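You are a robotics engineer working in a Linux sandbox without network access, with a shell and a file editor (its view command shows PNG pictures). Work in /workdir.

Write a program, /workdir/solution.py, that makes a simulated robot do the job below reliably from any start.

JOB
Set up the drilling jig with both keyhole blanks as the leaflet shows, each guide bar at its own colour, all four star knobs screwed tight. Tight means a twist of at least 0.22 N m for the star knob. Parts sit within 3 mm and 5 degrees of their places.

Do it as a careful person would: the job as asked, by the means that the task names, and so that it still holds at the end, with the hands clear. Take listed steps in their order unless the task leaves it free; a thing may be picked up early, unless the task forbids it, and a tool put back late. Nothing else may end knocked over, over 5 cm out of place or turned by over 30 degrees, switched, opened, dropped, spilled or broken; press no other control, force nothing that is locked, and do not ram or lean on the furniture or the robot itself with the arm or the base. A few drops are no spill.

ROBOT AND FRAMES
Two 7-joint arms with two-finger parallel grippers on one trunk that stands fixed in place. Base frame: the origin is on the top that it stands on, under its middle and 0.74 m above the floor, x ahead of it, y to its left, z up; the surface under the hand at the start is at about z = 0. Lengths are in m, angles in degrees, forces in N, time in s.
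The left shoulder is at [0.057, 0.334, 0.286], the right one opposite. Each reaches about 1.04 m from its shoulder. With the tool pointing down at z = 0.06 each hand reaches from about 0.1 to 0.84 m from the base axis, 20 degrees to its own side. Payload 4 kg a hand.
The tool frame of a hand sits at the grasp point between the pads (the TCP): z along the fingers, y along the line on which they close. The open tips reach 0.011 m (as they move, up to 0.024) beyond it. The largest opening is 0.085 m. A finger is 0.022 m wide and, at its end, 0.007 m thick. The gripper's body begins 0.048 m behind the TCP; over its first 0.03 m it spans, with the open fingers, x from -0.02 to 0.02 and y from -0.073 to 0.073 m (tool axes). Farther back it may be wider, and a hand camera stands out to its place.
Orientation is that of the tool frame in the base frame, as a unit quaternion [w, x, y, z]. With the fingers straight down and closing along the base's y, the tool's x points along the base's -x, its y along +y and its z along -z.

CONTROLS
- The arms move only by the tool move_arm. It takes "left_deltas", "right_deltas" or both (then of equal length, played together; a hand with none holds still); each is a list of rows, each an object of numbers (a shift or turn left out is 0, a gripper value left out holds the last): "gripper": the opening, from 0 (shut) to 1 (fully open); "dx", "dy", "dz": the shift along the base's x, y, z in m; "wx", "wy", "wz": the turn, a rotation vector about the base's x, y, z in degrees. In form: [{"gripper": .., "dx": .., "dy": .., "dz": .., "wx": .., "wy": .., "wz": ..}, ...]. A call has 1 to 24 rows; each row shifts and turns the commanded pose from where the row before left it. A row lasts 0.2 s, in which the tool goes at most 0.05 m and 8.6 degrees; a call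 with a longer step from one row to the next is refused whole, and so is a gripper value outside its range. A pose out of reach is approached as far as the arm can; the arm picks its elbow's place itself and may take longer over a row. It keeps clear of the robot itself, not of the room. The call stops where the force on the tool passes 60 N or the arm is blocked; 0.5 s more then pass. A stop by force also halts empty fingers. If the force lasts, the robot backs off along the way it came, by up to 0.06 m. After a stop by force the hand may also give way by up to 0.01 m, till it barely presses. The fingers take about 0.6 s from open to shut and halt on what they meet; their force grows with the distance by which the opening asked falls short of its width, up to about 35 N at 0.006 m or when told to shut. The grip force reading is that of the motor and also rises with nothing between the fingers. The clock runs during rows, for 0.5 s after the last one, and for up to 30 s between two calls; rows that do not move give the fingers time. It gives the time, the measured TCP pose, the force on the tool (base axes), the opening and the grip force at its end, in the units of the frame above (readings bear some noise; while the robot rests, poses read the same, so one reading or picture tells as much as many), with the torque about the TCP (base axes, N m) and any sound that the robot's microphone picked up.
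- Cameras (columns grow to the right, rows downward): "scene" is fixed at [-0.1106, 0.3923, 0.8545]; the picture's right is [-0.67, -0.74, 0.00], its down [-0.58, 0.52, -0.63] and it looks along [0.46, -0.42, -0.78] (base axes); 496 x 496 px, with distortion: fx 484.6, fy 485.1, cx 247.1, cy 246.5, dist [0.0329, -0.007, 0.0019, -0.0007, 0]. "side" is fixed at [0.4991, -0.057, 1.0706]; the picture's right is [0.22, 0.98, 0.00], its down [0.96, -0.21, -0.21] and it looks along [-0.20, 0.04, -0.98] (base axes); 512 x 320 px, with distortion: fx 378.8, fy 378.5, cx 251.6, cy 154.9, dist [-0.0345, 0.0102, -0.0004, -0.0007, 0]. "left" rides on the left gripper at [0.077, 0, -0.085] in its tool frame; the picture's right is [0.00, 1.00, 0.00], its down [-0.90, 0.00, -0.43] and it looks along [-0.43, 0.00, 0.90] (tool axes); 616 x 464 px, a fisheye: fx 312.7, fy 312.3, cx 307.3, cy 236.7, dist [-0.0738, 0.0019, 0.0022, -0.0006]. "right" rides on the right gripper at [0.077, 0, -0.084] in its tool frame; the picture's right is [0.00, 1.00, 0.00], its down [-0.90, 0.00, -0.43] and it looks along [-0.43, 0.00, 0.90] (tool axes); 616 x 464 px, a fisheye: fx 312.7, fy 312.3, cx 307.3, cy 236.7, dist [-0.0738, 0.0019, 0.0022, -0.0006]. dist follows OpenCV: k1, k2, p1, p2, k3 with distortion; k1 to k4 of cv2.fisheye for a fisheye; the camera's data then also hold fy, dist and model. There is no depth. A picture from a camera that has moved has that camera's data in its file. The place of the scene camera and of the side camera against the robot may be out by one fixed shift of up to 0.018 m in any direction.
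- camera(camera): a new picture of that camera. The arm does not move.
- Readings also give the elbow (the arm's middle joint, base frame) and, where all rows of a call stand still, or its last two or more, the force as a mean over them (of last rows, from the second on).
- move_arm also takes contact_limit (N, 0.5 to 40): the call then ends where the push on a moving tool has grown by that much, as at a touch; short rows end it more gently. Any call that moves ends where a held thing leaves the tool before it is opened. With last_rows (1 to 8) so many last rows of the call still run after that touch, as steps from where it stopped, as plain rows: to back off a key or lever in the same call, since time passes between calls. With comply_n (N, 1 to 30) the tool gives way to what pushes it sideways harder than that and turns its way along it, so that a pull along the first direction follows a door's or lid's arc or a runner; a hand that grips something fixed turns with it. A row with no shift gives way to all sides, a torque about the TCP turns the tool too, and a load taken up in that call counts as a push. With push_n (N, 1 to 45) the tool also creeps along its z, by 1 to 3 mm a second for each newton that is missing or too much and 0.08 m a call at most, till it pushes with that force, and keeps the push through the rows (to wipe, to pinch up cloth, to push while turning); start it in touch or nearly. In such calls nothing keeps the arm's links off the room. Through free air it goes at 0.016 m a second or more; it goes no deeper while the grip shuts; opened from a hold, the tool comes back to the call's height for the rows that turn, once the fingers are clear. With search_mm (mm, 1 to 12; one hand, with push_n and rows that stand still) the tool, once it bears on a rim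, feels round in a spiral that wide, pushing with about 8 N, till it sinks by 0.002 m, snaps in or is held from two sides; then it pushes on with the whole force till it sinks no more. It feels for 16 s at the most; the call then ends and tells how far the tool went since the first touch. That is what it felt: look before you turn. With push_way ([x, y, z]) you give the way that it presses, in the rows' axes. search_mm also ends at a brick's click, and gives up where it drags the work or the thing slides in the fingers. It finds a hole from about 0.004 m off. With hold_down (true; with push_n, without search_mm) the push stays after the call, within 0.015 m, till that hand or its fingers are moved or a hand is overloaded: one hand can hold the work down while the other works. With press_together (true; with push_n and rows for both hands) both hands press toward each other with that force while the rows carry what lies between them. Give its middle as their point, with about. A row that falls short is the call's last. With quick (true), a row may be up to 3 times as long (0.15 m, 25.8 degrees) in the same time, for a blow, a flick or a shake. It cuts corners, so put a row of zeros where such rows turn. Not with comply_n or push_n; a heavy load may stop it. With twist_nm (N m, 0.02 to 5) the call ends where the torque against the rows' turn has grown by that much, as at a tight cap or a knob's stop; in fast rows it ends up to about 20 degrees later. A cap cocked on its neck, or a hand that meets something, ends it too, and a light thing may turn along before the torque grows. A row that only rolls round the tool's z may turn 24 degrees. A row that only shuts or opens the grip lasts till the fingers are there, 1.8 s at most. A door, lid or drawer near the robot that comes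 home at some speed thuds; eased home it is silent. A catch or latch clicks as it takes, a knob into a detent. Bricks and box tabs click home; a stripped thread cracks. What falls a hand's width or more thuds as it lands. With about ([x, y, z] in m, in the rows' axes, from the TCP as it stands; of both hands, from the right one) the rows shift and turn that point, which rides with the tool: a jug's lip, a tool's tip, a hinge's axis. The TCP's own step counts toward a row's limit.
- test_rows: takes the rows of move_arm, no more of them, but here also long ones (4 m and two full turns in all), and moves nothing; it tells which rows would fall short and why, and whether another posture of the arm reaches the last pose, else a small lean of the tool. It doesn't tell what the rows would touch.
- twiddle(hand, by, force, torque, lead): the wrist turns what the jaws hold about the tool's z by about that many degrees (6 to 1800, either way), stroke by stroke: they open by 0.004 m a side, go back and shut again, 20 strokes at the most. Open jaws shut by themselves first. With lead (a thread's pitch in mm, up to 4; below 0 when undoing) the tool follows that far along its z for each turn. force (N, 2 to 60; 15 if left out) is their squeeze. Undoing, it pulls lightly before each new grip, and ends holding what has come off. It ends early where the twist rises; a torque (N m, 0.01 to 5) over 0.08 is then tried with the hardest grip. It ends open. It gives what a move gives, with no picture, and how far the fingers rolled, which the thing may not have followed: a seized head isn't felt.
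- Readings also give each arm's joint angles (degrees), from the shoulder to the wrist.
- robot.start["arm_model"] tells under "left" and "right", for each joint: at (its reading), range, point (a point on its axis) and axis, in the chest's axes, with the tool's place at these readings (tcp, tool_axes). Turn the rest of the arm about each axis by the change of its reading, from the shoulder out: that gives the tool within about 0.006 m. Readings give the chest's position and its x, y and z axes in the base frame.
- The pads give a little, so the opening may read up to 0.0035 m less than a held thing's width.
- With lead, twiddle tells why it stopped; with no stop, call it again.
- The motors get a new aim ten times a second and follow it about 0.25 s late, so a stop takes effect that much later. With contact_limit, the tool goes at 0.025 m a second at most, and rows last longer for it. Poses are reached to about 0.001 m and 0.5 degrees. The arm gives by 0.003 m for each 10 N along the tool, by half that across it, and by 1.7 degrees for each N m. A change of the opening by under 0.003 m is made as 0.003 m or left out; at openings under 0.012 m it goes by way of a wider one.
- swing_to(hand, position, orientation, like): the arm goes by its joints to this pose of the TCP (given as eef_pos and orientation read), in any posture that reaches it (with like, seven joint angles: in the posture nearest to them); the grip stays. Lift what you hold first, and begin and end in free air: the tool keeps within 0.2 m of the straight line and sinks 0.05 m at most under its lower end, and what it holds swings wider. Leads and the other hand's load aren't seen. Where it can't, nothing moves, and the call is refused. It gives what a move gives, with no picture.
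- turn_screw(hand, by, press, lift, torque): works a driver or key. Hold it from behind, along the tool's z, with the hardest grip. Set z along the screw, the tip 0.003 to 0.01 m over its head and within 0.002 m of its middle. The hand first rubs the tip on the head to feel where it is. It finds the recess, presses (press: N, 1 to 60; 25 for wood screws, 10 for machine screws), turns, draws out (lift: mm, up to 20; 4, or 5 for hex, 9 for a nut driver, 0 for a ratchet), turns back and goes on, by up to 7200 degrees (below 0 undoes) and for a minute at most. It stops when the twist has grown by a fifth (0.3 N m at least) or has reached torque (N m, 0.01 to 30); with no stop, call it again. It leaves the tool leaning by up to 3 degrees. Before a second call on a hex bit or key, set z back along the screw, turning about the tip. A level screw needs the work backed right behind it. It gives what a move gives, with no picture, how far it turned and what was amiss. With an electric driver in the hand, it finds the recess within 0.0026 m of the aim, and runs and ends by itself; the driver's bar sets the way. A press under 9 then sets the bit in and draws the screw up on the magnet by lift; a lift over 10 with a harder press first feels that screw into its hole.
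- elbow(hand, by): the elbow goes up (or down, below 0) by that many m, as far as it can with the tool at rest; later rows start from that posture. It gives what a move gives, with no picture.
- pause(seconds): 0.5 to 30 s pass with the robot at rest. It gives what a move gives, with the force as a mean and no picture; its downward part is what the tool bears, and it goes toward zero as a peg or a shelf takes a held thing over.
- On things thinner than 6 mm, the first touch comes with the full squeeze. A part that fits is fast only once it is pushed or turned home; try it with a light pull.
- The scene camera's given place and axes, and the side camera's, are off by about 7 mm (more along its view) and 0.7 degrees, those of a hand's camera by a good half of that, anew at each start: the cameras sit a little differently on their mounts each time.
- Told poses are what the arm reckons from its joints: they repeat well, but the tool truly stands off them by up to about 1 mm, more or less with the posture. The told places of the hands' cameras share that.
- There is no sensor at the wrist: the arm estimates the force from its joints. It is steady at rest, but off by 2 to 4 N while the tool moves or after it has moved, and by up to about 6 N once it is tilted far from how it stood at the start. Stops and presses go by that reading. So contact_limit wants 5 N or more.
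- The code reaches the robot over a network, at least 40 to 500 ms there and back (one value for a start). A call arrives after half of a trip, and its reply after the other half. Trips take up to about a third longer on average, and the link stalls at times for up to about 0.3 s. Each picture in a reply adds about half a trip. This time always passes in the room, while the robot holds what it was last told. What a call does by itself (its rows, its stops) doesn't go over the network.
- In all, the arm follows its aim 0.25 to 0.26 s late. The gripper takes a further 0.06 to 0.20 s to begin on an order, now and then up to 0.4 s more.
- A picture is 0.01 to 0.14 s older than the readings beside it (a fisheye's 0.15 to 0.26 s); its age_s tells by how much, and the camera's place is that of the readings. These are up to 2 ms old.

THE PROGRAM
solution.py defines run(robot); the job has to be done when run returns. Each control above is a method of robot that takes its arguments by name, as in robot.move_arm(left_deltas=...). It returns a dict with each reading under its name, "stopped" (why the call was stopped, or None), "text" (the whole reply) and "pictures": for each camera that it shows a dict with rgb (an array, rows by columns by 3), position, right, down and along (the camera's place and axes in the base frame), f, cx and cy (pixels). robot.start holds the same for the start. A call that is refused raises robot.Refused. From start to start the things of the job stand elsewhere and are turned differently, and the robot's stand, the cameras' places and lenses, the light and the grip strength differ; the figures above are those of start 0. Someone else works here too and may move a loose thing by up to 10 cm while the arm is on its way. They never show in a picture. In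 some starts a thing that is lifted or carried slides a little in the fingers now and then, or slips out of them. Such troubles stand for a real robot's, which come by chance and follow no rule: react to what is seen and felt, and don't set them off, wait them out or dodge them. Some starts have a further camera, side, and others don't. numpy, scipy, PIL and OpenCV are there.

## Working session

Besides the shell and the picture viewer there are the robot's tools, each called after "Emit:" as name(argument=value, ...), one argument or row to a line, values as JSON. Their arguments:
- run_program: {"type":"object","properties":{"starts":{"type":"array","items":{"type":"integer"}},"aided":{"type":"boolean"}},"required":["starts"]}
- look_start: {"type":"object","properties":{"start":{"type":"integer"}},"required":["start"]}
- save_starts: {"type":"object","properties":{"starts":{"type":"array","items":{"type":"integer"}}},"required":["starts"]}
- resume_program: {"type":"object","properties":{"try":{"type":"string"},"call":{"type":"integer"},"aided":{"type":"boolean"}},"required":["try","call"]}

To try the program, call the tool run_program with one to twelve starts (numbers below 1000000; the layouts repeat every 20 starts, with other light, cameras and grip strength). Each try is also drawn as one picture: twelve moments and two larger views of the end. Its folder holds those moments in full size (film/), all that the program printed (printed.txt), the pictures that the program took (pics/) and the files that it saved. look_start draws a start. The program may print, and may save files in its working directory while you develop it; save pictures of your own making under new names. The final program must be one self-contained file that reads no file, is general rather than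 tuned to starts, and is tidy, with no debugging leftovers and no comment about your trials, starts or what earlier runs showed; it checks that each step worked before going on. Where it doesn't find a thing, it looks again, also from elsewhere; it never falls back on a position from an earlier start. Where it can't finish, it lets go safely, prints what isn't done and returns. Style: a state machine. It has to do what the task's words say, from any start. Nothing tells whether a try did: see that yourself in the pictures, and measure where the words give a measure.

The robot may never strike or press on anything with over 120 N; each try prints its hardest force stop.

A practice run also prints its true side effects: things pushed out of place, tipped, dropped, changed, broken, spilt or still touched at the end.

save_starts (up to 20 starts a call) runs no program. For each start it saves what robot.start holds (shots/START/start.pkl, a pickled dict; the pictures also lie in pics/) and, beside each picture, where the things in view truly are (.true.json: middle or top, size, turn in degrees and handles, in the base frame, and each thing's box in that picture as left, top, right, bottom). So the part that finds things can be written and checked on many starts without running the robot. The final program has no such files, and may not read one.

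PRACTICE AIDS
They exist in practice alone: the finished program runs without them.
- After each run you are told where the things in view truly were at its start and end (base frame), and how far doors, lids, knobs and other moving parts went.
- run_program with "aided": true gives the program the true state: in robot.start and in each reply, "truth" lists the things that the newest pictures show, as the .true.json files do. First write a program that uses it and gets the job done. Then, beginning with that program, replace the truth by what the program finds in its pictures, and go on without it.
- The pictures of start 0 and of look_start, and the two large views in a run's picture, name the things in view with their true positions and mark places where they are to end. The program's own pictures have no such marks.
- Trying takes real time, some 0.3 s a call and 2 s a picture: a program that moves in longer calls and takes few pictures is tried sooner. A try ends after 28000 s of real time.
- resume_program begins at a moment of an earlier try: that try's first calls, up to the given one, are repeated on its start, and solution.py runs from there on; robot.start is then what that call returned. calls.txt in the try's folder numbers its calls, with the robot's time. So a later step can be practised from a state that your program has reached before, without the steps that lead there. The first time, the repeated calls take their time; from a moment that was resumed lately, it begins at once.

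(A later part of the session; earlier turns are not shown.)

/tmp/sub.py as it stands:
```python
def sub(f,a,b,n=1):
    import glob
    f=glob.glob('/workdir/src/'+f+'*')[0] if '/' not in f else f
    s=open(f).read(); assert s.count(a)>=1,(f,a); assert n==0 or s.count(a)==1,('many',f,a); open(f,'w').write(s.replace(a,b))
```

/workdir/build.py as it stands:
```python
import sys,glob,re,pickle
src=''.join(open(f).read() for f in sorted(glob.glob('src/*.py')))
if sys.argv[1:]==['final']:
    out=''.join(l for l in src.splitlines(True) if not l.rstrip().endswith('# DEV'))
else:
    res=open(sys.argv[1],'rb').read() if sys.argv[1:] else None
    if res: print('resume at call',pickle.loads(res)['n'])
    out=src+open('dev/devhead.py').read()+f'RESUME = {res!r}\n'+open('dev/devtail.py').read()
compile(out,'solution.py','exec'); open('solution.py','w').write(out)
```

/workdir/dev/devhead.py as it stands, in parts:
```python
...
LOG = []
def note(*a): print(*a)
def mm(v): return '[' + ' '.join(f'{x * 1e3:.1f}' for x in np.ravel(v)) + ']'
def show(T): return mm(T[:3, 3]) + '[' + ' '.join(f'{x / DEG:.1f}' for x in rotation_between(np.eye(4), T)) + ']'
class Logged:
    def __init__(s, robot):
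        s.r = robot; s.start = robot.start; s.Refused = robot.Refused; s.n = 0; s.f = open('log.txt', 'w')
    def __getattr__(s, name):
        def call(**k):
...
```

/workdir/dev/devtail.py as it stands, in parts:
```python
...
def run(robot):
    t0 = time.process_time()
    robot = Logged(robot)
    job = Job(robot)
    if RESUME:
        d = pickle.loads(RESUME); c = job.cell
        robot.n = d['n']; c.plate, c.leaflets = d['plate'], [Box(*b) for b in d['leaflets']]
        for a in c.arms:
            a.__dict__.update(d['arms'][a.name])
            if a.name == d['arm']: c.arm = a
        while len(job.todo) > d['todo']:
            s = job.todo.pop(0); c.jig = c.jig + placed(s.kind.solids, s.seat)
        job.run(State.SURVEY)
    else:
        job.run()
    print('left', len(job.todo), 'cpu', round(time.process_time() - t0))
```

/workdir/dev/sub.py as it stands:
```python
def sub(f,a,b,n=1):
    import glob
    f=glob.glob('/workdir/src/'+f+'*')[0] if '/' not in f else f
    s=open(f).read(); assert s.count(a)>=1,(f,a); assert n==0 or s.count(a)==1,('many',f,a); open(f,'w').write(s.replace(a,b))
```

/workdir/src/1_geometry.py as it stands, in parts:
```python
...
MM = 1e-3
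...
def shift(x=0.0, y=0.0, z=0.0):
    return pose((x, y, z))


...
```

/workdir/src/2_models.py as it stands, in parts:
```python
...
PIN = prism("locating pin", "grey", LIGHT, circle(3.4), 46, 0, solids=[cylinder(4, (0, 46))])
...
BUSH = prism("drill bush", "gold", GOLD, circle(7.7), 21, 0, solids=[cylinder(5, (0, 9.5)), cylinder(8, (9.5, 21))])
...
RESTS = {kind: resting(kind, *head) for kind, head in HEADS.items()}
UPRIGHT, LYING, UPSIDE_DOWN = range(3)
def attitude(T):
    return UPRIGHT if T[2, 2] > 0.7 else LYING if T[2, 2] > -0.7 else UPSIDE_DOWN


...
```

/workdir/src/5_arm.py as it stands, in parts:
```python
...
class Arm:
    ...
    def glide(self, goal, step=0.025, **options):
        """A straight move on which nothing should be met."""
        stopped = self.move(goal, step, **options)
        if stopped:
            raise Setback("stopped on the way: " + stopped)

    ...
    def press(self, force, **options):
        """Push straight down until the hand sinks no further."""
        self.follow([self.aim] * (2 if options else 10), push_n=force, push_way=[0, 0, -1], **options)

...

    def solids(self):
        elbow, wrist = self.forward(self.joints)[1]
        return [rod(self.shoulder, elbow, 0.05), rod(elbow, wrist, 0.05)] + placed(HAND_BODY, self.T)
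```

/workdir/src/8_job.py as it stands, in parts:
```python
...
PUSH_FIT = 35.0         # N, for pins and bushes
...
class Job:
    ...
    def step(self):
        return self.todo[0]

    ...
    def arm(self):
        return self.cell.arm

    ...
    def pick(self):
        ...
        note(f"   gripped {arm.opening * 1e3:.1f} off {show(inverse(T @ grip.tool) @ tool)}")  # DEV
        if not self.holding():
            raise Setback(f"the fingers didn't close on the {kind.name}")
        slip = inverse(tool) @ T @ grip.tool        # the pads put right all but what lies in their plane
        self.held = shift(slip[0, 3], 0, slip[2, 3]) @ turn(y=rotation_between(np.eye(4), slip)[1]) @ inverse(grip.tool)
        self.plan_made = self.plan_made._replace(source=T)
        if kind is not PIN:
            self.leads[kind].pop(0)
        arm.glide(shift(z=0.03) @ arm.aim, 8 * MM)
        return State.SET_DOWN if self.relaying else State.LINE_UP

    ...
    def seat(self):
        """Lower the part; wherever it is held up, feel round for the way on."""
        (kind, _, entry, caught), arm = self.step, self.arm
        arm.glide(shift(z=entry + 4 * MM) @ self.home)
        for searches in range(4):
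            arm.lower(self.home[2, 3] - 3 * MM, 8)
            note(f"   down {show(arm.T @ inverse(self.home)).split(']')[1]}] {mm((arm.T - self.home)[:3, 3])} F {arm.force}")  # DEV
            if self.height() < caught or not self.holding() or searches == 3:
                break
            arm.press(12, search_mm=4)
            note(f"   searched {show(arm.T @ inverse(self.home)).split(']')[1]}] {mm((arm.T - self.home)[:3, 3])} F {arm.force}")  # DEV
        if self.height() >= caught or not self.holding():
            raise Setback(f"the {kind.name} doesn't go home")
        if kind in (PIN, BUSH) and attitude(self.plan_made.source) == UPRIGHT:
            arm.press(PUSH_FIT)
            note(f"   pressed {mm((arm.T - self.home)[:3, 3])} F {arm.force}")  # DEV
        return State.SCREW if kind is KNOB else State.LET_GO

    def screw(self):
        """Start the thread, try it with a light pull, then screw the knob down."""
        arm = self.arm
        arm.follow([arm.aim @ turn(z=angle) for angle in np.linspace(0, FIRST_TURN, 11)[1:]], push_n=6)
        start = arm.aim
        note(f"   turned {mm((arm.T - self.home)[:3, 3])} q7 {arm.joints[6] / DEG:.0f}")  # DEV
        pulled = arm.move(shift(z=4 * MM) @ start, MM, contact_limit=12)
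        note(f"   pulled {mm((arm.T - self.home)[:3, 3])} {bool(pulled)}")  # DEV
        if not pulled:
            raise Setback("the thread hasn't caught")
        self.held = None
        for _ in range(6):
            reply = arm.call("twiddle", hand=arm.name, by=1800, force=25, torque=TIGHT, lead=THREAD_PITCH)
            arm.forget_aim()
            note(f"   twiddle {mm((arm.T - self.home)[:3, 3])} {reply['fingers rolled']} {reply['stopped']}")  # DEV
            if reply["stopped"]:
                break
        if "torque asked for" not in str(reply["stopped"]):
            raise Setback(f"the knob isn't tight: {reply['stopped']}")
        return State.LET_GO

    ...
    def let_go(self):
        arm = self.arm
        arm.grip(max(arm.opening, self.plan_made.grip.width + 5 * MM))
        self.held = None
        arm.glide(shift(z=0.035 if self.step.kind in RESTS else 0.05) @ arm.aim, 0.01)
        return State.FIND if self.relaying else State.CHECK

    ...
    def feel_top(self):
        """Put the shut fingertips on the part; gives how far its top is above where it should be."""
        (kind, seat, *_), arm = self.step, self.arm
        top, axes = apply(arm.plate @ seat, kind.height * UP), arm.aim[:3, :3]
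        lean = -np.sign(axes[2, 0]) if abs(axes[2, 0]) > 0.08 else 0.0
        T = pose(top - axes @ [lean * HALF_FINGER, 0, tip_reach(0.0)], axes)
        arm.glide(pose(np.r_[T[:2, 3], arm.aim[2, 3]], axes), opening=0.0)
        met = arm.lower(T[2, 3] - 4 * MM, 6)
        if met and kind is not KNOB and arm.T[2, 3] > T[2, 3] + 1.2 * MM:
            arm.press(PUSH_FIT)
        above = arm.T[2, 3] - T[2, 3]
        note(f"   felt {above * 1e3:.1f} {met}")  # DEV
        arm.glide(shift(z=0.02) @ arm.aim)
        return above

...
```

```bash
cd /workdir && python3 - <<'E'
import sys; sys.path.insert(0,'dev')
from sub import sub
sub('5','''    def solids(self):''','''    def rise(self, by, **options):
        """Go straight up; after a push the aim lies deeper than the hand, so a second move may be needed."""
        goal = shift(z=by) @ self.aim
        for _ in range(2):
            self.glide(goal, 0.01, **options)
            if abs((self.T - goal)[2, 3]) < 3 * MM:
                break

    def solids(self):''')
sub('8','''        if kind in (PIN, BUSH) and attitude(self.plan_made.source) == UPRIGHT:
            arm.press(PUSH_FIT)
            note(f"   pressed {mm((arm.T - self.home)[:3, 3])} F {arm.force}")  # DEV
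''','')
sub('8','shift(z=4 * MM) @ start, MM, contact_limit=12','shift(z=8 * MM) @ start, MM, contact_limit=12')
sub('8','arm.glide(shift(z=0.035 if self.step.kind in RESTS else 0.05) @ arm.aim, 0.01)','arm.rise(0.035 if self.step.kind in RESTS else 0.05)')
sub('8','''        arm.glide(shift(z=0.02) @ arm.aim)
''','''        arm.rise(0.025)
''')
sub('8','arm.glide(shift(z=0.03) @ arm.aim, 8 * MM)','arm.rise(0.03)')
sub('/workdir/dev/devhead.py','def note(*a): print(*a)','''def note(*a): print(*a)
def quiet():
    global note, print
    import builtins
    f = open('notes.txt', 'w')
    def note(*a): builtins.print(*a, file=f, flush=True)
    def print(*a): note(*a)''')
sub('/workdir/dev/devtail.py','''    robot = Logged(robot)
''','''    robot = Logged(robot); quiet()
''')
sub('/workdir/dev/devtail.py',"    print('left', len(job.todo), 'cpu', round(time.process_time() - t0))","    import builtins; builtins.print('left', len(job.todo), 'cpu', round(time.process_time() - t0))")
E
python3 build.py; head -30 runs/016_start6/printed.txt | cut -c1-150; dev/lg 016_start6 1 60 | cut -c1-150 | tail -32
```

```text
left camera: [2.9 -2.2 -7.2] plate [215.5 124.3 -0.2][-0.0 -0.1 -45.2] 0.15 3
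right camera: [1.6 -1.0 -0.6] plate [215.0 124.8 -0.0][-0.0 -0.1 -45.2] 0.18 3
looking from elsewhere: no clear path
looking from elsewhere: no clear path
looking from elsewhere: no clear path
looking from elsewhere: no clear path
survey: no hand can look there
looking from elsewhere: no clear path
looking from elsewhere: no clear path
looking from elsewhere: no clear path
survey: no hand can look there
looking from elsewhere: no clear path
looking from elsewhere: no clear path
looking from elsewhere: no clear path
survey: no hand can look there
looking from elsewhere: the right arm can't move aside
looking from elsewhere: the right arm can't move aside
looking from elsewhere: the right arm can't move aside
survey: no hand can look there
looking from elsewhere: the right arm can't move aside
looking from elsewhere: the right arm can't move aside
looking from elsewhere: the right arm can't move aside
survey: no hand can look there
== 0 locating pin call 46
looking from elsewhere: no clear path
looking from elsewhere: no clear path
looking from elsewhere: no clear path
FIND: no hand can look there
   recover call 46 at [-229.1 -69.5 281.1][17.0 3.1 -160.3] open 85.1
looking from elsewhere: no clear path
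20 t=51.3 right: 4rows dz=-80.4 g=1.0 -> [215.5 124.4 189.8] F [2.4 -2.3 -0.9] open 0.0851 
21 t=52.1 swing_to hand: right position: [0.216 0.124 0.19]  -> [215.5 124.2 190.1] F [2.5 -2.3 -1.1] open 0.0851 
23 camera right
24 t=60.8 swing_to hand: right position: [0.216 0.124 0.19]  -> [215.7 124.2 189.7] F [1.0 -0.9 -1.9] open 0.0851 
26 camera right
27 t=69.5 swing_to hand: right position: [0.216 0.124 0.19]  -> [215.8 124.2 189.9] F [1.1 -0.7 -1.1] open 0.0851 
29 camera right
30 t=73.0 right: 4rows dz=82.5 -> [215.7 123.8 272.6] F [1.7 -1.0 0.4] open 0.0851 
31 t=75.9 swing_to hand: right position: [0.015 -0.2 0.281]  -> [15.8 -200.3 280.9] F [1.3 -1.1 -0.5] open 0.0851 
32 t=77.1 right: 3rows dx=-34.1 dy=-46.3 g=1.0 -> [-18.0 -246.9 280.9] F [0.9 -1.7 -1.7] open 0.0851 
34 camera right
35 t=81.6 swing_to hand: right position: [0.191 -0.034 0.281]  -> [191.9 -34.9 280.7] F [2.0 -1.0 -0.3] open 0.0851 
36 t=82.4 right: 1rows dx=-0.6 dy=0.5 g=1.0 -> [190.5 -33.8 280.7] F [2.3 -0.2 0.8] open 0.0851 
38 camera right
39 t=88.4 right: 4rows dx=-22.0 dy=-77.5 -> [168.8 -112.1 280.8] F [-0.1 -0.6 1.0] open 0.0851 
40 t=89.2 right: 1rows -> [169.3 -111.0 280.6] F [0.4 -0.5 1.4] open 0.0851 
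41 t=91.3 swing_to hand: right position: [0.027 -0.099 0.294]  -> [26.3 -99.2 294.5] F [1.5 -0.7 -1.9] open 0.0851 
42 t=94.2 swing_to hand: right position: [-0.09 -0.167 0.307]  -> [-90.5 -167.0 307.6] F [2.2 -0.9 -0.9] open 0.0851 
43 t=96.1 swing_to hand: right position: [-0.264 -0.092 0.281]  -> [-263.7 -91.6 280.3] F [2.9 -1.4 -1.4] open 0.0851 
44 t=97.0 right: 2rows dx=34.6 dy=22.4 dz=0.5 g=1.0 -> [-229.0 -69.4 281.3] F [-0.2 -2.6 -2.4] open 0.0851 
46 camera right
47 t=130.3 swing_to hand: right position: [-0.05 -0.19 0.288]  -> [-49.9 -190.3 287.9] F [0.8 -1.0 -2.4] open 0.0851 
48 t=132.2 swing_to hand: right position: [0.01 -0.11 0.287]  -> [10.1 -109.4 287.2] F [2.0 -1.4 -1.1] open 0.0851 
49 t=134.1 swing_to hand: right position: [0.126 -0.063 0.281]  -> [127.0 -62.9 280.8] F [0.0 -0.8 -1.2] open 0.0851 
50 t=134.8 right: 1rows dx=-1.0 g=1.0 -> [125.5 -62.8 280.8] F [0.4 -1.5 -1.2] open 0.0851 
52 camera right
53 t=140.7 right: 2rows dx=-10.4 dy=-45.2 -> [114.2 -108.4 281.1] F [0.0 -0.2 -2.2] open 0.0851 
54 t=141.5 right: 1rows dx=0.5 -> [114.5 -108.0 280.9] F [-0.1 0.2 -2.2] open 0.0851 
55 t=144.4 swing_to hand: right position: [-0.069 -0.247 0.248]  -> [-68.9 -247.3 247.9] F [-0.1 -1.7 -1.2] open 0.0851 
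56 t=146.5 swing_to hand: right position: [-0.199 -0.03 0.281]  -> [-199.4 -29.6 281.2] F [-0.2 -1.3 -1.8] open 0.0851 
57 t=147.3 right: 1rows g=1.0 -> [-199.4 -29.6 281.1] F [-0.3 -1.2 -2.1] open 0.0851 
59 camera right
```

Emit:
run_program(
  starts=[3,9],
)

```text
start 3: the program crashed; ended at 9 s after 1 calls; force stops 0; side effects: none; picture: runs/017_start3/film.png
truly, at the start (base frame, m): locating pin middle [0.462, 0.211, 0.028], turned -90.0 degrees; locating pin middle [0.462, 0.175, 0.028], turned -90.0 degrees; locating pin middle [0.462, 0.139, 0.028], turned -90.0 degrees; locating pin middle [0.498, 0.211, 0.028], turned -90.0 degrees; locating pin middle [0.498, 0.175, 0.028], turned -90.0 degrees; locating pin middle [0.498, 0.139, 0.028], turned -90.0 degrees; backing strip middle [0.149, -0.174, 0.005], turned -101.0 degrees; keyhole blank middle [0.3, 0.283, 0.023], turned -90.0 degrees; blue guide bar middle [0.337, -0.148, 0.014], turned -92.0 degrees; drill bush middle [0.439, 0.111, 0.008], turned 91.0 degrees; drill bush middle [0.504, -0.15, 0.011], turned 16.0 degrees; backing strip middle [0.23, -0.176, 0.005], turned -96.0 degrees; keyhole blank middle [0.3, 0.407, 0.023], turned 90.0 degrees; red guide bar middle [0.397, -0.163, 0.014], turned -92.0 degrees; drill bush middle [0.44, -0.055, 0.011], turned -69.0 degrees; drill bush middle [0.439, -0.134, 0.011], turned 101.0 degrees
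truly, at the end (base frame, m): locating pin middle [0.462, 0.211, 0.028], turned -90.0 degrees; locating pin middle [0.462, 0.175, 0.028], turned -90.0 degrees; locating pin middle [0.462, 0.139, 0.028], turned -90.0 degrees; locating pin middle [0.498, 0.211, 0.028], turned -90.0 degrees; locating pin middle [0.498, 0.175, 0.028], turned -90.0 degrees; locating pin middle [0.498, 0.139, 0.028], turned -90.0 degrees; backing strip middle [0.149, -0.174, 0.005], turned -101.0 degrees; keyhole blank middle [0.3, 0.283, 0.023], turned -90.0 degrees; blue guide bar middle [0.337, -0.148, 0.014], turned -92.0 degrees; drill bush middle [0.439, 0.111, 0.008], turned 91.0 degrees; drill bush middle [0.504, -0.15, 0.011], turned 16.0 degrees; backing strip middle [0.23, -0.176, 0.005], turned -96.0 degrees; keyhole blank middle [0.3, 0.407, 0.023], turned 90.0 degrees; red guide bar middle [0.397, -0.163, 0.014], turned -92.0 degrees; drill bush middle [0.44, -0.055, 0.011], turned -69.0 degrees; drill bush middle [0.439, -0.134, 0.011], turned 101.0 degrees
Traceback (most recent call last):
  File "solution.py", line 1751, in run
    job.run()
    ~~~~~~~^^
  File "solution.py", line 1377, in run
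    state = getattr(self, state.name.lower())()
  File "solution.py", line 1404, in calibrate
    self.album += cell.calibrate(arm)
                  ~~~~~~~~~~~~~~^^^^^
  File "solution.py", line 1117, in calibrate
    self.travel(arm, goals[0], opening=FULL_OPENING)
    ~~~~~~~~~~~^^^^^^^^^^^^^^^^^^^^^^^^^^^^^^^^^^^^^
  File "solution.py", line 1048, in travel
    self.park(self.other(arm))
    ~~~~~~~~~^^^^^^^^^^^^^^^^^
  File "solution.py", line 1066, in park
    self.fly(arm, T)
    ~~~~~~~~^^^^^^^^
  File "solution.py", line 1038, in fly
    arm.swing(into[0] if joints is hops[-1] else arm.forward(joints)[0], joints)
    ~~~~~~~~~^^^^^^^^^^^^^^^^^^^^^^^^^^^^^^^^^^^^^^^^^^^^^^^^^^^^^^^^^^^^^^^^^^^
  File "solution.py", line 875, in swing
    stopped = self.call("swing_to", hand=self.name, position=goal[:3, 3].tolist(), orientation=[w, x, y, z],
              ~~~~~~~~~^^^^^^^^^^^^^^^^^^^^^^^^^^^^^^^^^^^^^^^^^^^^^^^^^^^^^^^^^^^^^^^^^^^^^^^^^^^^^^^^^^^^^
  File "solution.py", line 825, in call
    reply = getattr(self.robot, control)(**arguments)
  File "solution.py", line 1713, in call
    print(s.n, f"t={r['clock']}", name, d, '->', mm(r[h + '_eef_pos']), 'F', r[h + '_wrist_force'], 'M', r[h + '_ft_torque'], 'open', r[h + '_opening'], 'q', r[h + '_joint angles'], extra, file=s.f, flush=True)
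    ~~~~~^^^^^^^^^^^^^^^^^^^^^^^^^^^^^^^^^^^^^^^^^^^^^^^^^^^^^^^^^^^^^^^^^^^^^^^^^^^^^^^^^^^^^^^^^^^^^^^^^^^^^^^^^^^^^^^^^^^^^^^^^^^^^^^^^^^^^^^^^^^^^^^^^^^^^^^^^^^^^^^^^^^^^^^^^^^^^^^^^^^^^^^^^^^^^^^^^^^^^^^^^
TypeError: print() got an unexpected keyword argument 'file'

start 9: the program crashed; ended at 9 s after 1 calls; force stops 0; side effects: none; picture: runs/017_start9/film.png
truly, at the start (base frame, m): locating pin middle [0.462, 0.111, 0.028], turned -90.0 degrees; locating pin middle [0.462, 0.075, 0.028], turned -90.0 degrees; locating pin middle [0.462, 0.039, 0.028], turned -90.0 degrees; locating pin middle [0.498, 0.111, 0.028], turned -90.0 degrees; locating pin middle [0.498, 0.075, 0.028], turned -90.0 degrees; locating pin middle [0.498, 0.039, 0.028], turned -90.0 degrees; backing strip middle [0.112, -0.199, 0.005], turned -167.0 degrees; keyhole blank middle [0.3, 0.183, 0.023], turned -90.0 degrees; blue guide bar middle [0.335, -0.337, 0.014], turned 93.0 degrees; drill bush middle [0.181, 0.014, 0.011], turned -47.0 degrees; drill bush middle [0.428, -0.382, 0.011], turned 135.0 degrees; backing strip middle [0.26, -0.268, 0.005], turned -100.0 degrees; keyhole blank middle [0.3, 0.307, 0.023], turned 90.0 degrees; red guide bar middle [0.385, -0.274, 0.014], turned -90.0 degrees; drill bush middle [0.432, -0.068, 0.011], turned -91.0 degrees; drill bush middle [0.2, -0.03, 0.011], turned 50.0 degrees
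truly, at the end (base frame, m): locating pin middle [0.462, 0.111, 0.028], turned -90.0 degrees; locating pin middle [0.462, 0.075, 0.028], turned -90.0 degrees; locating pin middle [0.462, 0.039, 0.028], turned -90.0 degrees; locating pin middle [0.498, 0.111, 0.028], turned -90.0 degrees; locating pin middle [0.498, 0.075, 0.028], turned -90.0 degrees; locating pin middle [0.498, 0.039, 0.028], turned -90.0 degrees; backing strip middle [0.112, -0.199, 0.005], turned -167.0 degrees; keyhole blank middle [0.3, 0.183, 0.023], turned -90.0 degrees; blue guide bar middle [0.335, -0.337, 0.014], turned 93.0 degrees; drill bush middle [0.181, 0.014, 0.011], turned -47.0 degrees; drill bush middle [0.428, -0.382, 0.011], turned 135.0 degrees; backing strip middle [0.26, -0.268, 0.005], turned -100.0 degrees; keyhole blank middle [0.3, 0.307, 0.023], turned 90.0 degrees; red guide bar middle [0.385, -0.274, 0.014], turned -90.0 degrees; drill bush middle [0.432, -0.068, 0.011], turned -91.0 degrees; drill bush middle [0.2, -0.03, 0.011], turned 50.0 degrees
Traceback (most recent call last):
  File "solution.py", line 1751, in run
    job.run()
    ~~~~~~~^^
  File "solution.py", line 1377, in run
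    state = getattr(self, state.name.lower())()
  File "solution.py", line 1404, in calibrate
    self.album += cell.calibrate(arm)
                  ~~~~~~~~~~~~~~^^^^^
  File "solution.py", line 1117, in calibrate
    self.travel(arm, goals[0], opening=FULL_OPENING)
    ~~~~~~~~~~~^^^^^^^^^^^^^^^^^^^^^^^^^^^^^^^^^^^^^
  File "solution.py", line 1048, in travel
    self.park(self.other(arm))
    ~~~~~~~~~^^^^^^^^^^^^^^^^^
  File "solution.py", line 1066, in park
    self.fly(arm, T)
    ~~~~~~~~^^^^^^^^
  File "solution.py", line 1038, in fly
    arm.swing(into[0] if joints is hops[-1] else arm.forward(joints)[0], joints)
    ~~~~~~~~~^^^^^^^^^^^^^^^^^^^^^^^^^^^^^^^^^^^^^^^^^^^^^^^^^^^^^^^^^^^^^^^^^^^
  File "solution.py", line 875, in swing
    stopped = self.call("swing_to", hand=self.name, position=goal[:3, 3].tolist(), orientation=[w, x, y, z],
              ~~~~~~~~~^^^^^^^^^^^^^^^^^^^^^^^^^^^^^^^^^^^^^^^^^^^^^^^^^^^^^^^^^^^^^^^^^^^^^^^^^^^^^^^^^^^^^
  File "solution.py", line 825, in call
    reply = getattr(self.robot, control)(**arguments)
  File "solution.py", line 1713, in call
    print(s.n, f"t={r['clock']}", name, d, '->', mm(r[h + '_eef_pos']), 'F', r[h + '_wrist_force'], 'M', r[h + '_ft_torque'], 'open', r[h + '_opening'], 'q', r[h + '_joint angles'], extra, file=s.f, flush=True)
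    ~~~~~^^^^^^^^^^^^^^^^^^^^^^^^^^^^^^^^^^^^^^^^^^^^^^^^^^^^^^^^^^^^^^^^^^^^^^^^^^^^^^^^^^^^^^^^^^^^^^^^^^^^^^^^^^^^^^^^^^^^^^^^^^^^^^^^^^^^^^^^^^^^^^^^^^^^^^^^^^^^^^^^^^^^^^^^^^^^^^^^^^^^^^^^^^^^^^^^^^^^^^^^^
TypeError: print() got an unexpected keyword argument 'file'
```

```bash
cd /workdir && sed -i 's/    def print(\*a): note(\*a)/    def print(*a, **k): builtins.print(*a, **k) if k else note(*a)/' dev/devhead.py && python3 build.py
```

```text
(no output)
```

Emit:
run_program(
  starts=[3,9],
)

```text
start 3: the program ran to its end; ended at 1445 s after 776 calls; force stops 0; side effects: none; picture: runs/018_start3/film.png
truly, at the start (base frame, m): locating pin middle [0.462, 0.211, 0.028], turned -90.0 degrees; locating pin middle [0.462, 0.175, 0.028], turned -90.0 degrees; locating pin middle [0.462, 0.139, 0.028], turned -90.0 degrees; locating pin middle [0.498, 0.211, 0.028], turned -90.0 degrees; locating pin middle [0.498, 0.175, 0.028], turned -90.0 degrees; locating pin middle [0.498, 0.139, 0.028], turned -90.0 degrees; backing strip middle [0.149, -0.174, 0.005], turned -101.0 degrees; keyhole blank middle [0.3, 0.283, 0.023], turned -90.0 degrees; blue guide bar middle [0.337, -0.148, 0.014], turned -92.0 degrees; drill bush middle [0.439, 0.111, 0.008], turned 91.0 degrees; drill bush middle [0.504, -0.15, 0.011], turned 16.0 degrees; backing strip middle [0.23, -0.176, 0.005], turned -96.0 degrees; keyhole blank middle [0.3, 0.407, 0.023], turned 90.0 degrees; red guide bar middle [0.397, -0.163, 0.014], turned -92.0 degrees; drill bush middle [0.44, -0.055, 0.011], turned -69.0 degrees; drill bush middle [0.439, -0.134, 0.011], turned 101.0 degrees
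truly, at the end (base frame, m): locating pin middle [0.386, 0.033, 0.028], turned -120.0 degrees; locating pin middle [0.387, 0.09, 0.028], turned -104.0 degrees; locating pin middle [0.386, 0.147, 0.028], turned -31.0 degrees; locating pin middle [0.244, 0.045, 0.028], turned -135.0 degrees; locating pin middle [0.242, 0.09, 0.028], turned -119.0 degrees; locating pin middle [0.244, 0.135, 0.028], turned -120.0 degrees; backing strip middle [0.267, 0.091, 0.023], turned -90.0 degrees; keyhole blank middle [0.317, 0.091, 0.033], turned -90.0 degrees; blue guide bar middle [0.267, 0.09, 0.043], turned -90.0 degrees; drill bush middle [0.267, 0.127, 0.061], turned -1.0 degrees; drill bush middle [0.361, 0.135, 0.058], turned 30.0 degrees; backing strip middle [0.361, 0.09, 0.023], turned -90.0 degrees; keyhole blank middle [0.315, 0.09, 0.042], turned -90.0 degrees; red guide bar middle [0.361, 0.09, 0.043], turned -90.0 degrees; drill bush middle [0.362, 0.044, 0.058], turned -71.0 degrees; drill bush middle [0.401, -0.178, 0.008], turned 138.0 degrees
left 5 cpu 195

start 9: the program ran to its end; ended at 1916 s after 687 calls; force stops 0; side effects: none; picture: runs/018_start9/film.png
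truly, at the start (base frame, m): locating pin middle [0.462, 0.111, 0.028], turned -90.0 degrees; locating pin middle [0.462, 0.075, 0.028], turned -90.0 degrees; locating pin middle [0.462, 0.039, 0.028], turned -90.0 degrees; locating pin middle [0.498, 0.111, 0.028], turned -90.0 degrees; locating pin middle [0.498, 0.075, 0.028], turned -90.0 degrees; locating pin middle [0.498, 0.039, 0.028], turned -90.0 degrees; backing strip middle [0.112, -0.199, 0.005], turned -167.0 degrees; keyhole blank middle [0.3, 0.183, 0.023], turned -90.0 degrees; blue guide bar middle [0.335, -0.337, 0.014], turned 93.0 degrees; drill bush middle [0.181, 0.014, 0.011], turned -47.0 degrees; drill bush middle [0.428, -0.382, 0.011], turned 135.0 degrees; backing strip middle [0.26, -0.268, 0.005], turned -100.0 degrees; keyhole blank middle [0.3, 0.307, 0.023], turned 90.0 degrees; red guide bar middle [0.385, -0.274, 0.014], turned -90.0 degrees; drill bush middle [0.432, -0.068, 0.011], turned -91.0 degrees; drill bush middle [0.2, -0.03, 0.011], turned 50.0 degrees
truly, at the end (base frame, m): locating pin middle [0.386, -0.01, 0.028], turned -90.0 degrees; locating pin middle [0.244, -0.054, 0.028], turned -120.0 degrees; locating pin middle [0.243, -0.01, 0.028], turned -74.0 degrees; locating pin middle [0.244, 0.035, 0.028], turned -60.0 degrees; backing strip middle [0.362, -0.01, 0.023], turned -90.0 degrees; keyhole blank middle [0.316, -0.01, 0.033], turned -90.0 degrees; blue guide bar middle [0.267, -0.011, 0.042], turned 90.0 degrees; drill bush middle [0.362, -0.056, 0.058], turned -33.0 degrees; drill bush middle [0.266, 0.026, 0.058], turned -133.0 degrees; backing strip middle [0.267, -0.009, 0.023], turned -90.0 degrees; keyhole blank middle [0.317, -0.01, 0.042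], turned -90.0 degrees; red guide bar middle [0.361, -0.011, 0.042], turned -90.0 degrees; drill bush middle [0.361, 0.034, 0.058], turned -92.0 degrees; drill bush middle [0.268, -0.048, 0.058], turned 45.0 degrees; star knob middle [0.267, -0.092, 0.071], turned -83.0 degrees; star knob middle [0.267, 0.072, 0.071], turned 177.0 degrees
left 0 cpu 184
```

```bash
cd /workdir; for s in 3 9; do grep -vE "^   (pin block|plan|again|gripped|at seat|down|backing|keyhole|red g|blue g|drill|star|searched)" runs/018_start$s/notes.txt | cut -c1-170 | paste -sd' ' | sed 's/== /\n/g'; done
```

```text
left camera: [5.4 -2.8 2.8] plate [313.9 90.3 0.1][-0.0 -0.1 0.2] 0.18 3 right camera: [2.9 1.6 2.5] plate [314.3 89.5 0.0][-0.0 -0.1 -0.2] 0.17 3 
0 locating pin call 69    felt -0.0 True 
1 locating pin call 93    felt -0.0 True 
2 locating pin call 118    felt 0.1 True 
3 locating pin call 142    felt -0.2 True 
4 locating pin call 167    felt -0.1 True 
5 locating pin call 192    felt -0.0 True 
6 backing strip call 217    check [-0.5 -0.4 -0.6][0.0 0.0 -0.2] 0.91 104 
7 backing strip call 243    check [-0.1 1.0 -1.0][0.0 0.0 -0.1] 0.94 105 
8 keyhole blank call 267    check [1.1 1.2 -0.6][0.0 -0.0 0.0] 0.90 145 
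9 keyhole blank call 297    check [0.2 0.2 -0.7][-0.0 -0.1 0.0] 0.91 129 
10 red guide bar call 327    check [0.5 0.0 -0.7][0.0 0.0 0.1] 0.87 152 
11 blue guide bar call 350    check [-0.1 1.2 -0.7][0.0 -0.0 -0.4] 0.78 158 
12 drill bush call 375    set down [-0.3 0.1 0.8] PICK: the drill bush isn't where it was    recover call 413 at [439.6 -134.2 85.3][0.0 -0.2 165.1] open 22.7    felt -0.0 True 
13 drill bush call 444    felt -0.3 True 
14 drill bush call 473 LINE_UP: swing_to was refused: it found no way there; nothing moved    recover call 551 at [353.8 321.8 123.0][-60.9 -15.6 -79.2] open 15.0 LINE_UP: swing_to was refused: it found no way there; nothing moved    recover call 553 at [353.6 321.4 172.5][-60.9 -15.6 -79.3] open 15.0 LINE_UP: swing_to was refused: it found no way there; nothing moved    recover call 554 at [353.6 321.4 172.5][-60.9 -15.6 -79.3] open 15.0    set down [0.5 0.1 3.6]    felt 1.7 True 
15 drill bush call 594 FIND: no drill bush is to be found    recover call 772 at [357.4 -441.2 100.7][-13.7 5.6 130.7] open 84.7 Not done: drill bush, star knob, star knob, star knob, star knob
left camera: [0.9 2.9 -4.8] plate [315.8 -8.8 -0.2][0.1 -0.1 -0.2] 0.18 3 right camera: [0.7 2.9 -1.7] plate [313.8 -9.2 -0.1][0.0 -0.1 -0.1] 0.13 3 
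0 locating pin call 66    felt -0.0 True 
1 locating pin call 89    felt -0.1 True 
2 locating pin call 114    felt -0.1 True 
3 locating pin call 139    felt -0.1 True 
4 locating pin call 164    felt -0.1 True 
5 locating pin call 189    felt -0.0 True 
6 backing strip call 214    check [-0.2 -0.5 -0.8][-0.0 0.0 -0.1] 1.00 103 
7 backing strip call 245    check [-1.2 0.9 -0.6][0.0 -0.0 -0.1] 0.95 103 
8 keyhole blank call 271    check [0.2 -0.3 -0.7][-0.0 -0.1 0.1] 0.89 126 
9 keyhole blank call 295    check [0.8 -0.7 -0.6][-0.0 -0.1 -0.2] 0.93 131 
10 red guide bar call 321    check [-0.2 -0.4 0.0][0.0 0.0 -0.2] 0.69 152 
11 blue guide bar call 344    check [-0.4 -0.1 -0.4][0.0 -0.0 0.1] 0.78 151 
12 drill bush call 367    felt -0.5 True 
13 drill bush call 396 PICK: the fingers didn't close on the drill bush    recover call 408 at [201.9 -28.9 34.5][-0.2 -0.4 -179.9] open 0.0    felt -0.0 True 
14 drill bush call 441    felt -0.1 True 
15 drill bush call 471    felt 0.8 True 
16 star knob call 550    turned [-0.3 0.2 6.5] q7 50    pulled [-0.3 0.1 6.5] True    twiddle [-0.0 -0.6 4.7] 860.0 None    twiddle [-1.0 0.3 3.8] 720.0 None    twiddle [-0.8 -0.6 2.5] 424.0 the twist at the wrist rose to the torque asked for    felt 0.7 True 
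17 star knob call 584    turned [0.7 -0.7 6.7] q7 -41    pulled [0.7 -0.7 6.7] True    twiddle [-0.4 -0.7 3.4] 870.0 None    twiddle [0.5 -1.1 0.7] 720.0 None    twiddle [0.2 -0.9 -0.3] 424.0 the twist at the wrist rose to the torque asked for    felt 1.0 True 
18 star knob call 619    turned [-1.4 -0.6 6.5] q7 -56    pulled [-1.4 -0.6 6.5] True    twiddle [-0.6 -0.7 4.2] 840.0 None    twiddle [0.4 -0.6 1.7] 720.0 None    twiddle [-0.7 -0.2 0.3] 450.0 the twist at the wrist rose to the torque asked for    felt 1.1 True 
19 star knob call 651    turned [0.1 -1.0 7.0] q7 -52    pulled [-0.0 -0.9 7.0] True    twiddle [0.2 -0.8 4.8] 870.0 None    twiddle [-0.0 -0.5 2.4] 720.0 None    twiddle [0.4 -1.0 0.7] 424.0 the twist at the wrist rose to the torque asked for    felt 0.8 True
```

View /workdir/runs/018_start9/film.png

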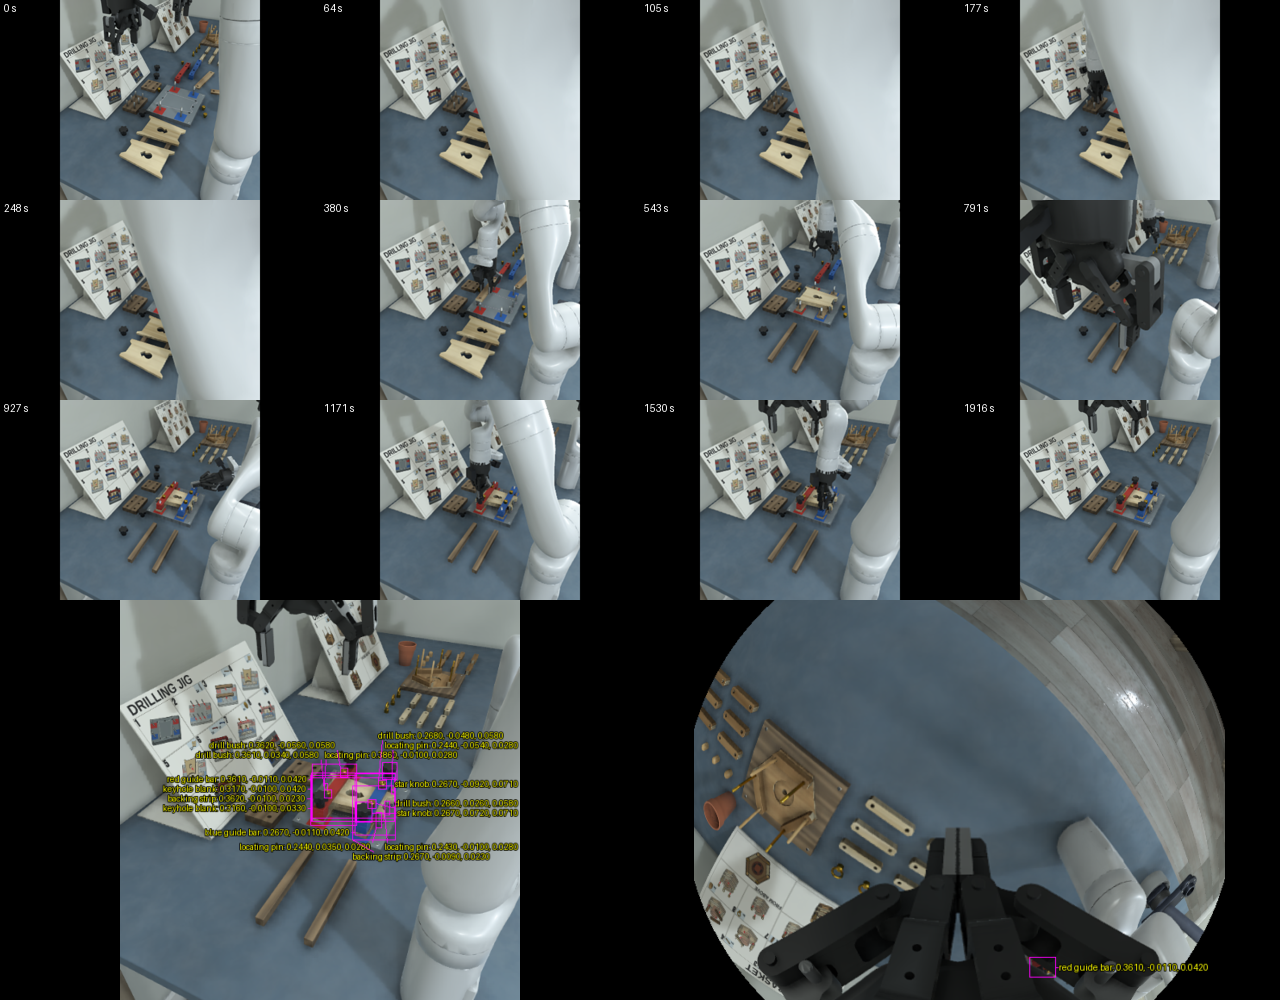

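```bash
cd /workdir; sed -n '/== 12/,$p' runs/018_start3/notes.txt | cut -c1-150 | head -70; echo; sed -n '/== 13/,/== 16/p' runs/018_start9/notes.txt | cut -c1-150
```

```text
== 12 drill bush call 375
   drill bush at [441.0 110.8] 0.74 top 0.60 side 0.79
   plan left cost 5.7 grip [-17.5 0.0 5.5][-127.3 -0.0 127.3] relay to [308.6 -119.1 8.0][23.5 87.8 -23.5]
   again [0.0 -1.2 0.1][-5.6 0.0 0.0] 0.74 4699
   gripped 15.7 off [0.2 0.2 0.3][-0.3 -0.0 0.2]
   set down [-0.3 0.1 0.8]
   drill bush at [318.6 -125.1] 0.72 top 0.57 side 0.60
   drill bush at [439.8 -134.6] 0.80 top 0.98 side 0.63
   plan left cost 2.3 grip [-0.0 0.0 35.1][0.0 -0.0 0.0]
   again [0.0 0.0 0.0][0.0 0.0 0.0] 0.00 13
PICK: the drill bush isn't where it was
   recover call 413 at [439.6 -134.2 85.3][0.0 -0.2 165.1] open 22.7
   drill bush at [504.7 -149.5] 0.79 top 0.98 side 0.62
   plan left cost 2.3 grip [-0.0 0.0 35.1][0.0 -0.0 0.0]
   again [-0.4 0.3 -0.0][0.0 -0.0 -0.0] 1.00 13
   gripped 15.7 off [-0.5 0.1 0.7][0.2 0.1 0.1]
   at seat [0.1 -0.3 0.1] 0.88 100; held [0.0 0.0 -0.0][0.0 0.0 0.0] 0.00 8 open 15.7 call 437
   down [0.1 0.1 -0.0] [0.5 -0.1 -0.0] F [-0.1  0.6  1.2]
   felt -0.0 True
== 13 drill bush call 444
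   drill bush at [440.3 -54.1] 0.83 top 0.98 side 0.64
   plan left cost 2.4 grip [-0.0 0.0 35.1][0.0 -0.0 0.0]
   again [-0.1 0.2 -0.0][0.0 -0.0 -0.0] 0.92 13
   gripped 15.7 off [-1.0 -0.4 -0.2][0.1 0.3 0.1]
   at seat [-0.3 -0.2 -0.1] 0.90 90; held [0.0 0.0 0.0][0.0 0.0 -0.0] 0.00 8 open 15.7 call 462
   down [0.1 0.0 0.3] [0.3 -0.3 9.8] F [-1.   1.1  0.3]
   searched [-0.1 -0.1 0.3] [1.3 -1.3 4.5] F [-0.1  1.5 -0.1]
   down [-0.1 -0.1 0.3] [1.3 -1.3 4.5] F [-0.6  1.1  0.2]
   felt -0.3 True
== 14 drill bush call 473
   drill bush at [405.1 -419.6] 0.66 top 0.55 side 0.65
   drill bush at [404.6 -485.6] 0.64 top 0.54 side 0.63
   drill bush at [402.6 -175.3] 0.56 top 0.58 side 0.56
   drill bush at [320.2 -124.6] 0.73 top 0.57 side 0.75
   plan left cost 4.9 grip [-19.6 -0.0 26.7][-108.3 -0.0 143.8]
   again [0.0 -0.1 -2.1][2.0 0.0 -0.0] 0.66 4400
   gripped 15.7 off [0.1 -0.3 0.9][0.0 -0.0 -0.1]
LINE_UP: swing_to was refused: it found no way there; nothing moved
   recover call 551 at [353.8 321.8 123.0][-60.9 -15.6 -79.2] open 15.0
LINE_UP: swing_to was refused: it found no way there; nothing moved
   recover call 553 at [353.6 321.4 172.5][-60.9 -15.6 -79.3] open 15.0
LINE_UP: swing_to was refused: it found no way there; nothing moved
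   recover call 554 at [353.6 321.4 172.5][-60.9 -15.6 -79.3] open 15.0
   set down [0.5 0.1 3.6]
   drill bush at [320.8 -125.5] 0.74 top 0.60 side 0.74
   plan right cost 6.6 grip [-19.9 -0.0 28.2][-99.3 -0.0 150.1]
   again [0.0 -0.5 -1.5][2.0 0.0 -0.0] 0.62 4510
   gripped 15.7 off [0.0 0.2 0.3][-0.1 0.1 0.1]
   at seat [0.7 0.1 0.8] 0.95 95; held [0.6 0.3 0.2][-0.1 0.2 -0.0] 1.00 9 open 15.7 call 585
   down [-0.1 0.1 -0.4] [-0.2 -0.0 5.9] F [0.6 2.  0.5]
   felt 1.7 True
== 15 drill bush call 594
   drill bush at [404.7 -420.2] 0.67 top 0.61 side 0.62
   drill bush at [403.3 -176.1] 0.56 top 0.58 side 0.56
   drill bush at [404.9 -420.0] 0.67 top 0.54 side 0.62
   drill bush at [404.9 -485.5] 0.63 top 0.58 side 0.59
   drill bush at [402.9 -176.3] 0.56 top 0.55 side 0.56
   drill bush at [404.9 -420.7] 0.66 top 0.56 side 0.62
   drill bush at [402.8 -175.6] 0.55 top 0.57 side 0.55
   drill bush at [405.8 -421.1] 0.66 top 0.57 side 0.63
   drill bush at [404.8 -485.6] 0.63 top 0.58 side 0.63
FIND: no drill bush is to be found
   recover call 772 at [357.4 -441.2 100.7][-13.7 5.6 130.7] open 84.7
Not done: drill bush, star knob, star knob, star knob, star knob

== 13 drill bush call 396
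   drill bush at [201.2 -29.9] 0.85 top 0.98 side 0.65
   plan left cost 2.6 grip [-0.0 0.0 35.1][0.0 -0.0 0.0]
   again [-0.7 -0.6 -0.0][0.0 -0.0 -0.0] 1.00 14
   gripped 0.0 off [0.3 -0.7 0.7][-0.1 -0.1 -0.1]
PICK: the fingers didn't close on the drill bush
   recover call 408 at [201.9 -28.9 34.5][-0.2 -0.4 -179.9] open 0.0
   drill bush at [182.0 13.3] 0.82 top 0.98 side 0.64
   plan left cost 2.3 grip [-0.0 0.0 35.1][0.0 -0.0 0.0]
   again [-0.9 -0.7 -0.0][0.0 -0.0 -0.0] 1.00 14
   gripped 15.9 off [-0.7 0.6 0.5][-0.1 0.2 -0.0]
   at seat [-0.1 -0.2 -0.1] 0.99 124; held [-0.7 0.5 -0.0][-0.1 -0.1 0.0] 0.50 10 open 15.9 call 434
   down [-0.4 -0.0 0.3] [0.2 0.2 -0.0] F [-2.1  1.7  7. ]
   felt -0.0 True
== 14 drill bush call 441
   drill bush at [428.3 -382.6] 0.85 top 0.98 side 0.66
   plan right cost 3.8 grip [-0.0 0.0 35.1][0.0 -0.0 0.0]
   again [-0.6 1.2 -0.0][-0.0 -0.0 -0.0] 1.00 14
   gripped 15.9 off [-0.1 -0.1 0.4][0.0 -0.1 -0.0]
   at seat [-0.2 -0.3 0.1] 0.99 129; held [0.1 0.0 0.1][-0.0 -0.0 0.0] 1.00 8 open 15.6 call 464
   down [0.0 -0.1 -0.2] [0.4 -0.2 0.3] F [ 0.6 -0.3  1. ]
   felt -0.1 True
== 15 drill bush call 471
   drill bush at [405.4 -583.7] 0.66 top 0.59 side 0.61
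   drill bush at [405.4 -518.7] 0.64 top 0.57 side 0.63
   drill bush at [128.0 -80.7] 0.72 top 0.58 side 0.76
   plan left cost 4.1 grip [-19.6 -0.0 28.7][-108.3 -0.0 143.8]
   again [0.0 -1.0 -1.8][-3.2 0.0 0.0] 0.72 3991
   gripped 15.6 off [0.3 0.2 0.2][0.0 0.0 -0.1]
   at seat [0.2 -2.6 1.0] 0.95 79; held [-0.1 -0.1 -0.0][0.0 0.0 0.0] 0.88 8 open 15.6 call 541
   down [-0.4 0.1 0.0] [0.5 0.1 10.0] F [-1.2  1.3  0. ]
   searched [0.9 -2.1 -1.2] [-1.8 -1.3 -0.2] F [-0.4  0.5  0.7]
   down [0.9 -2.3 -1.0] [-1.8 -1.3 -0.3] F [-1.   1.   6.5]
   felt 0.8 True
== 16 star knob call 550
```

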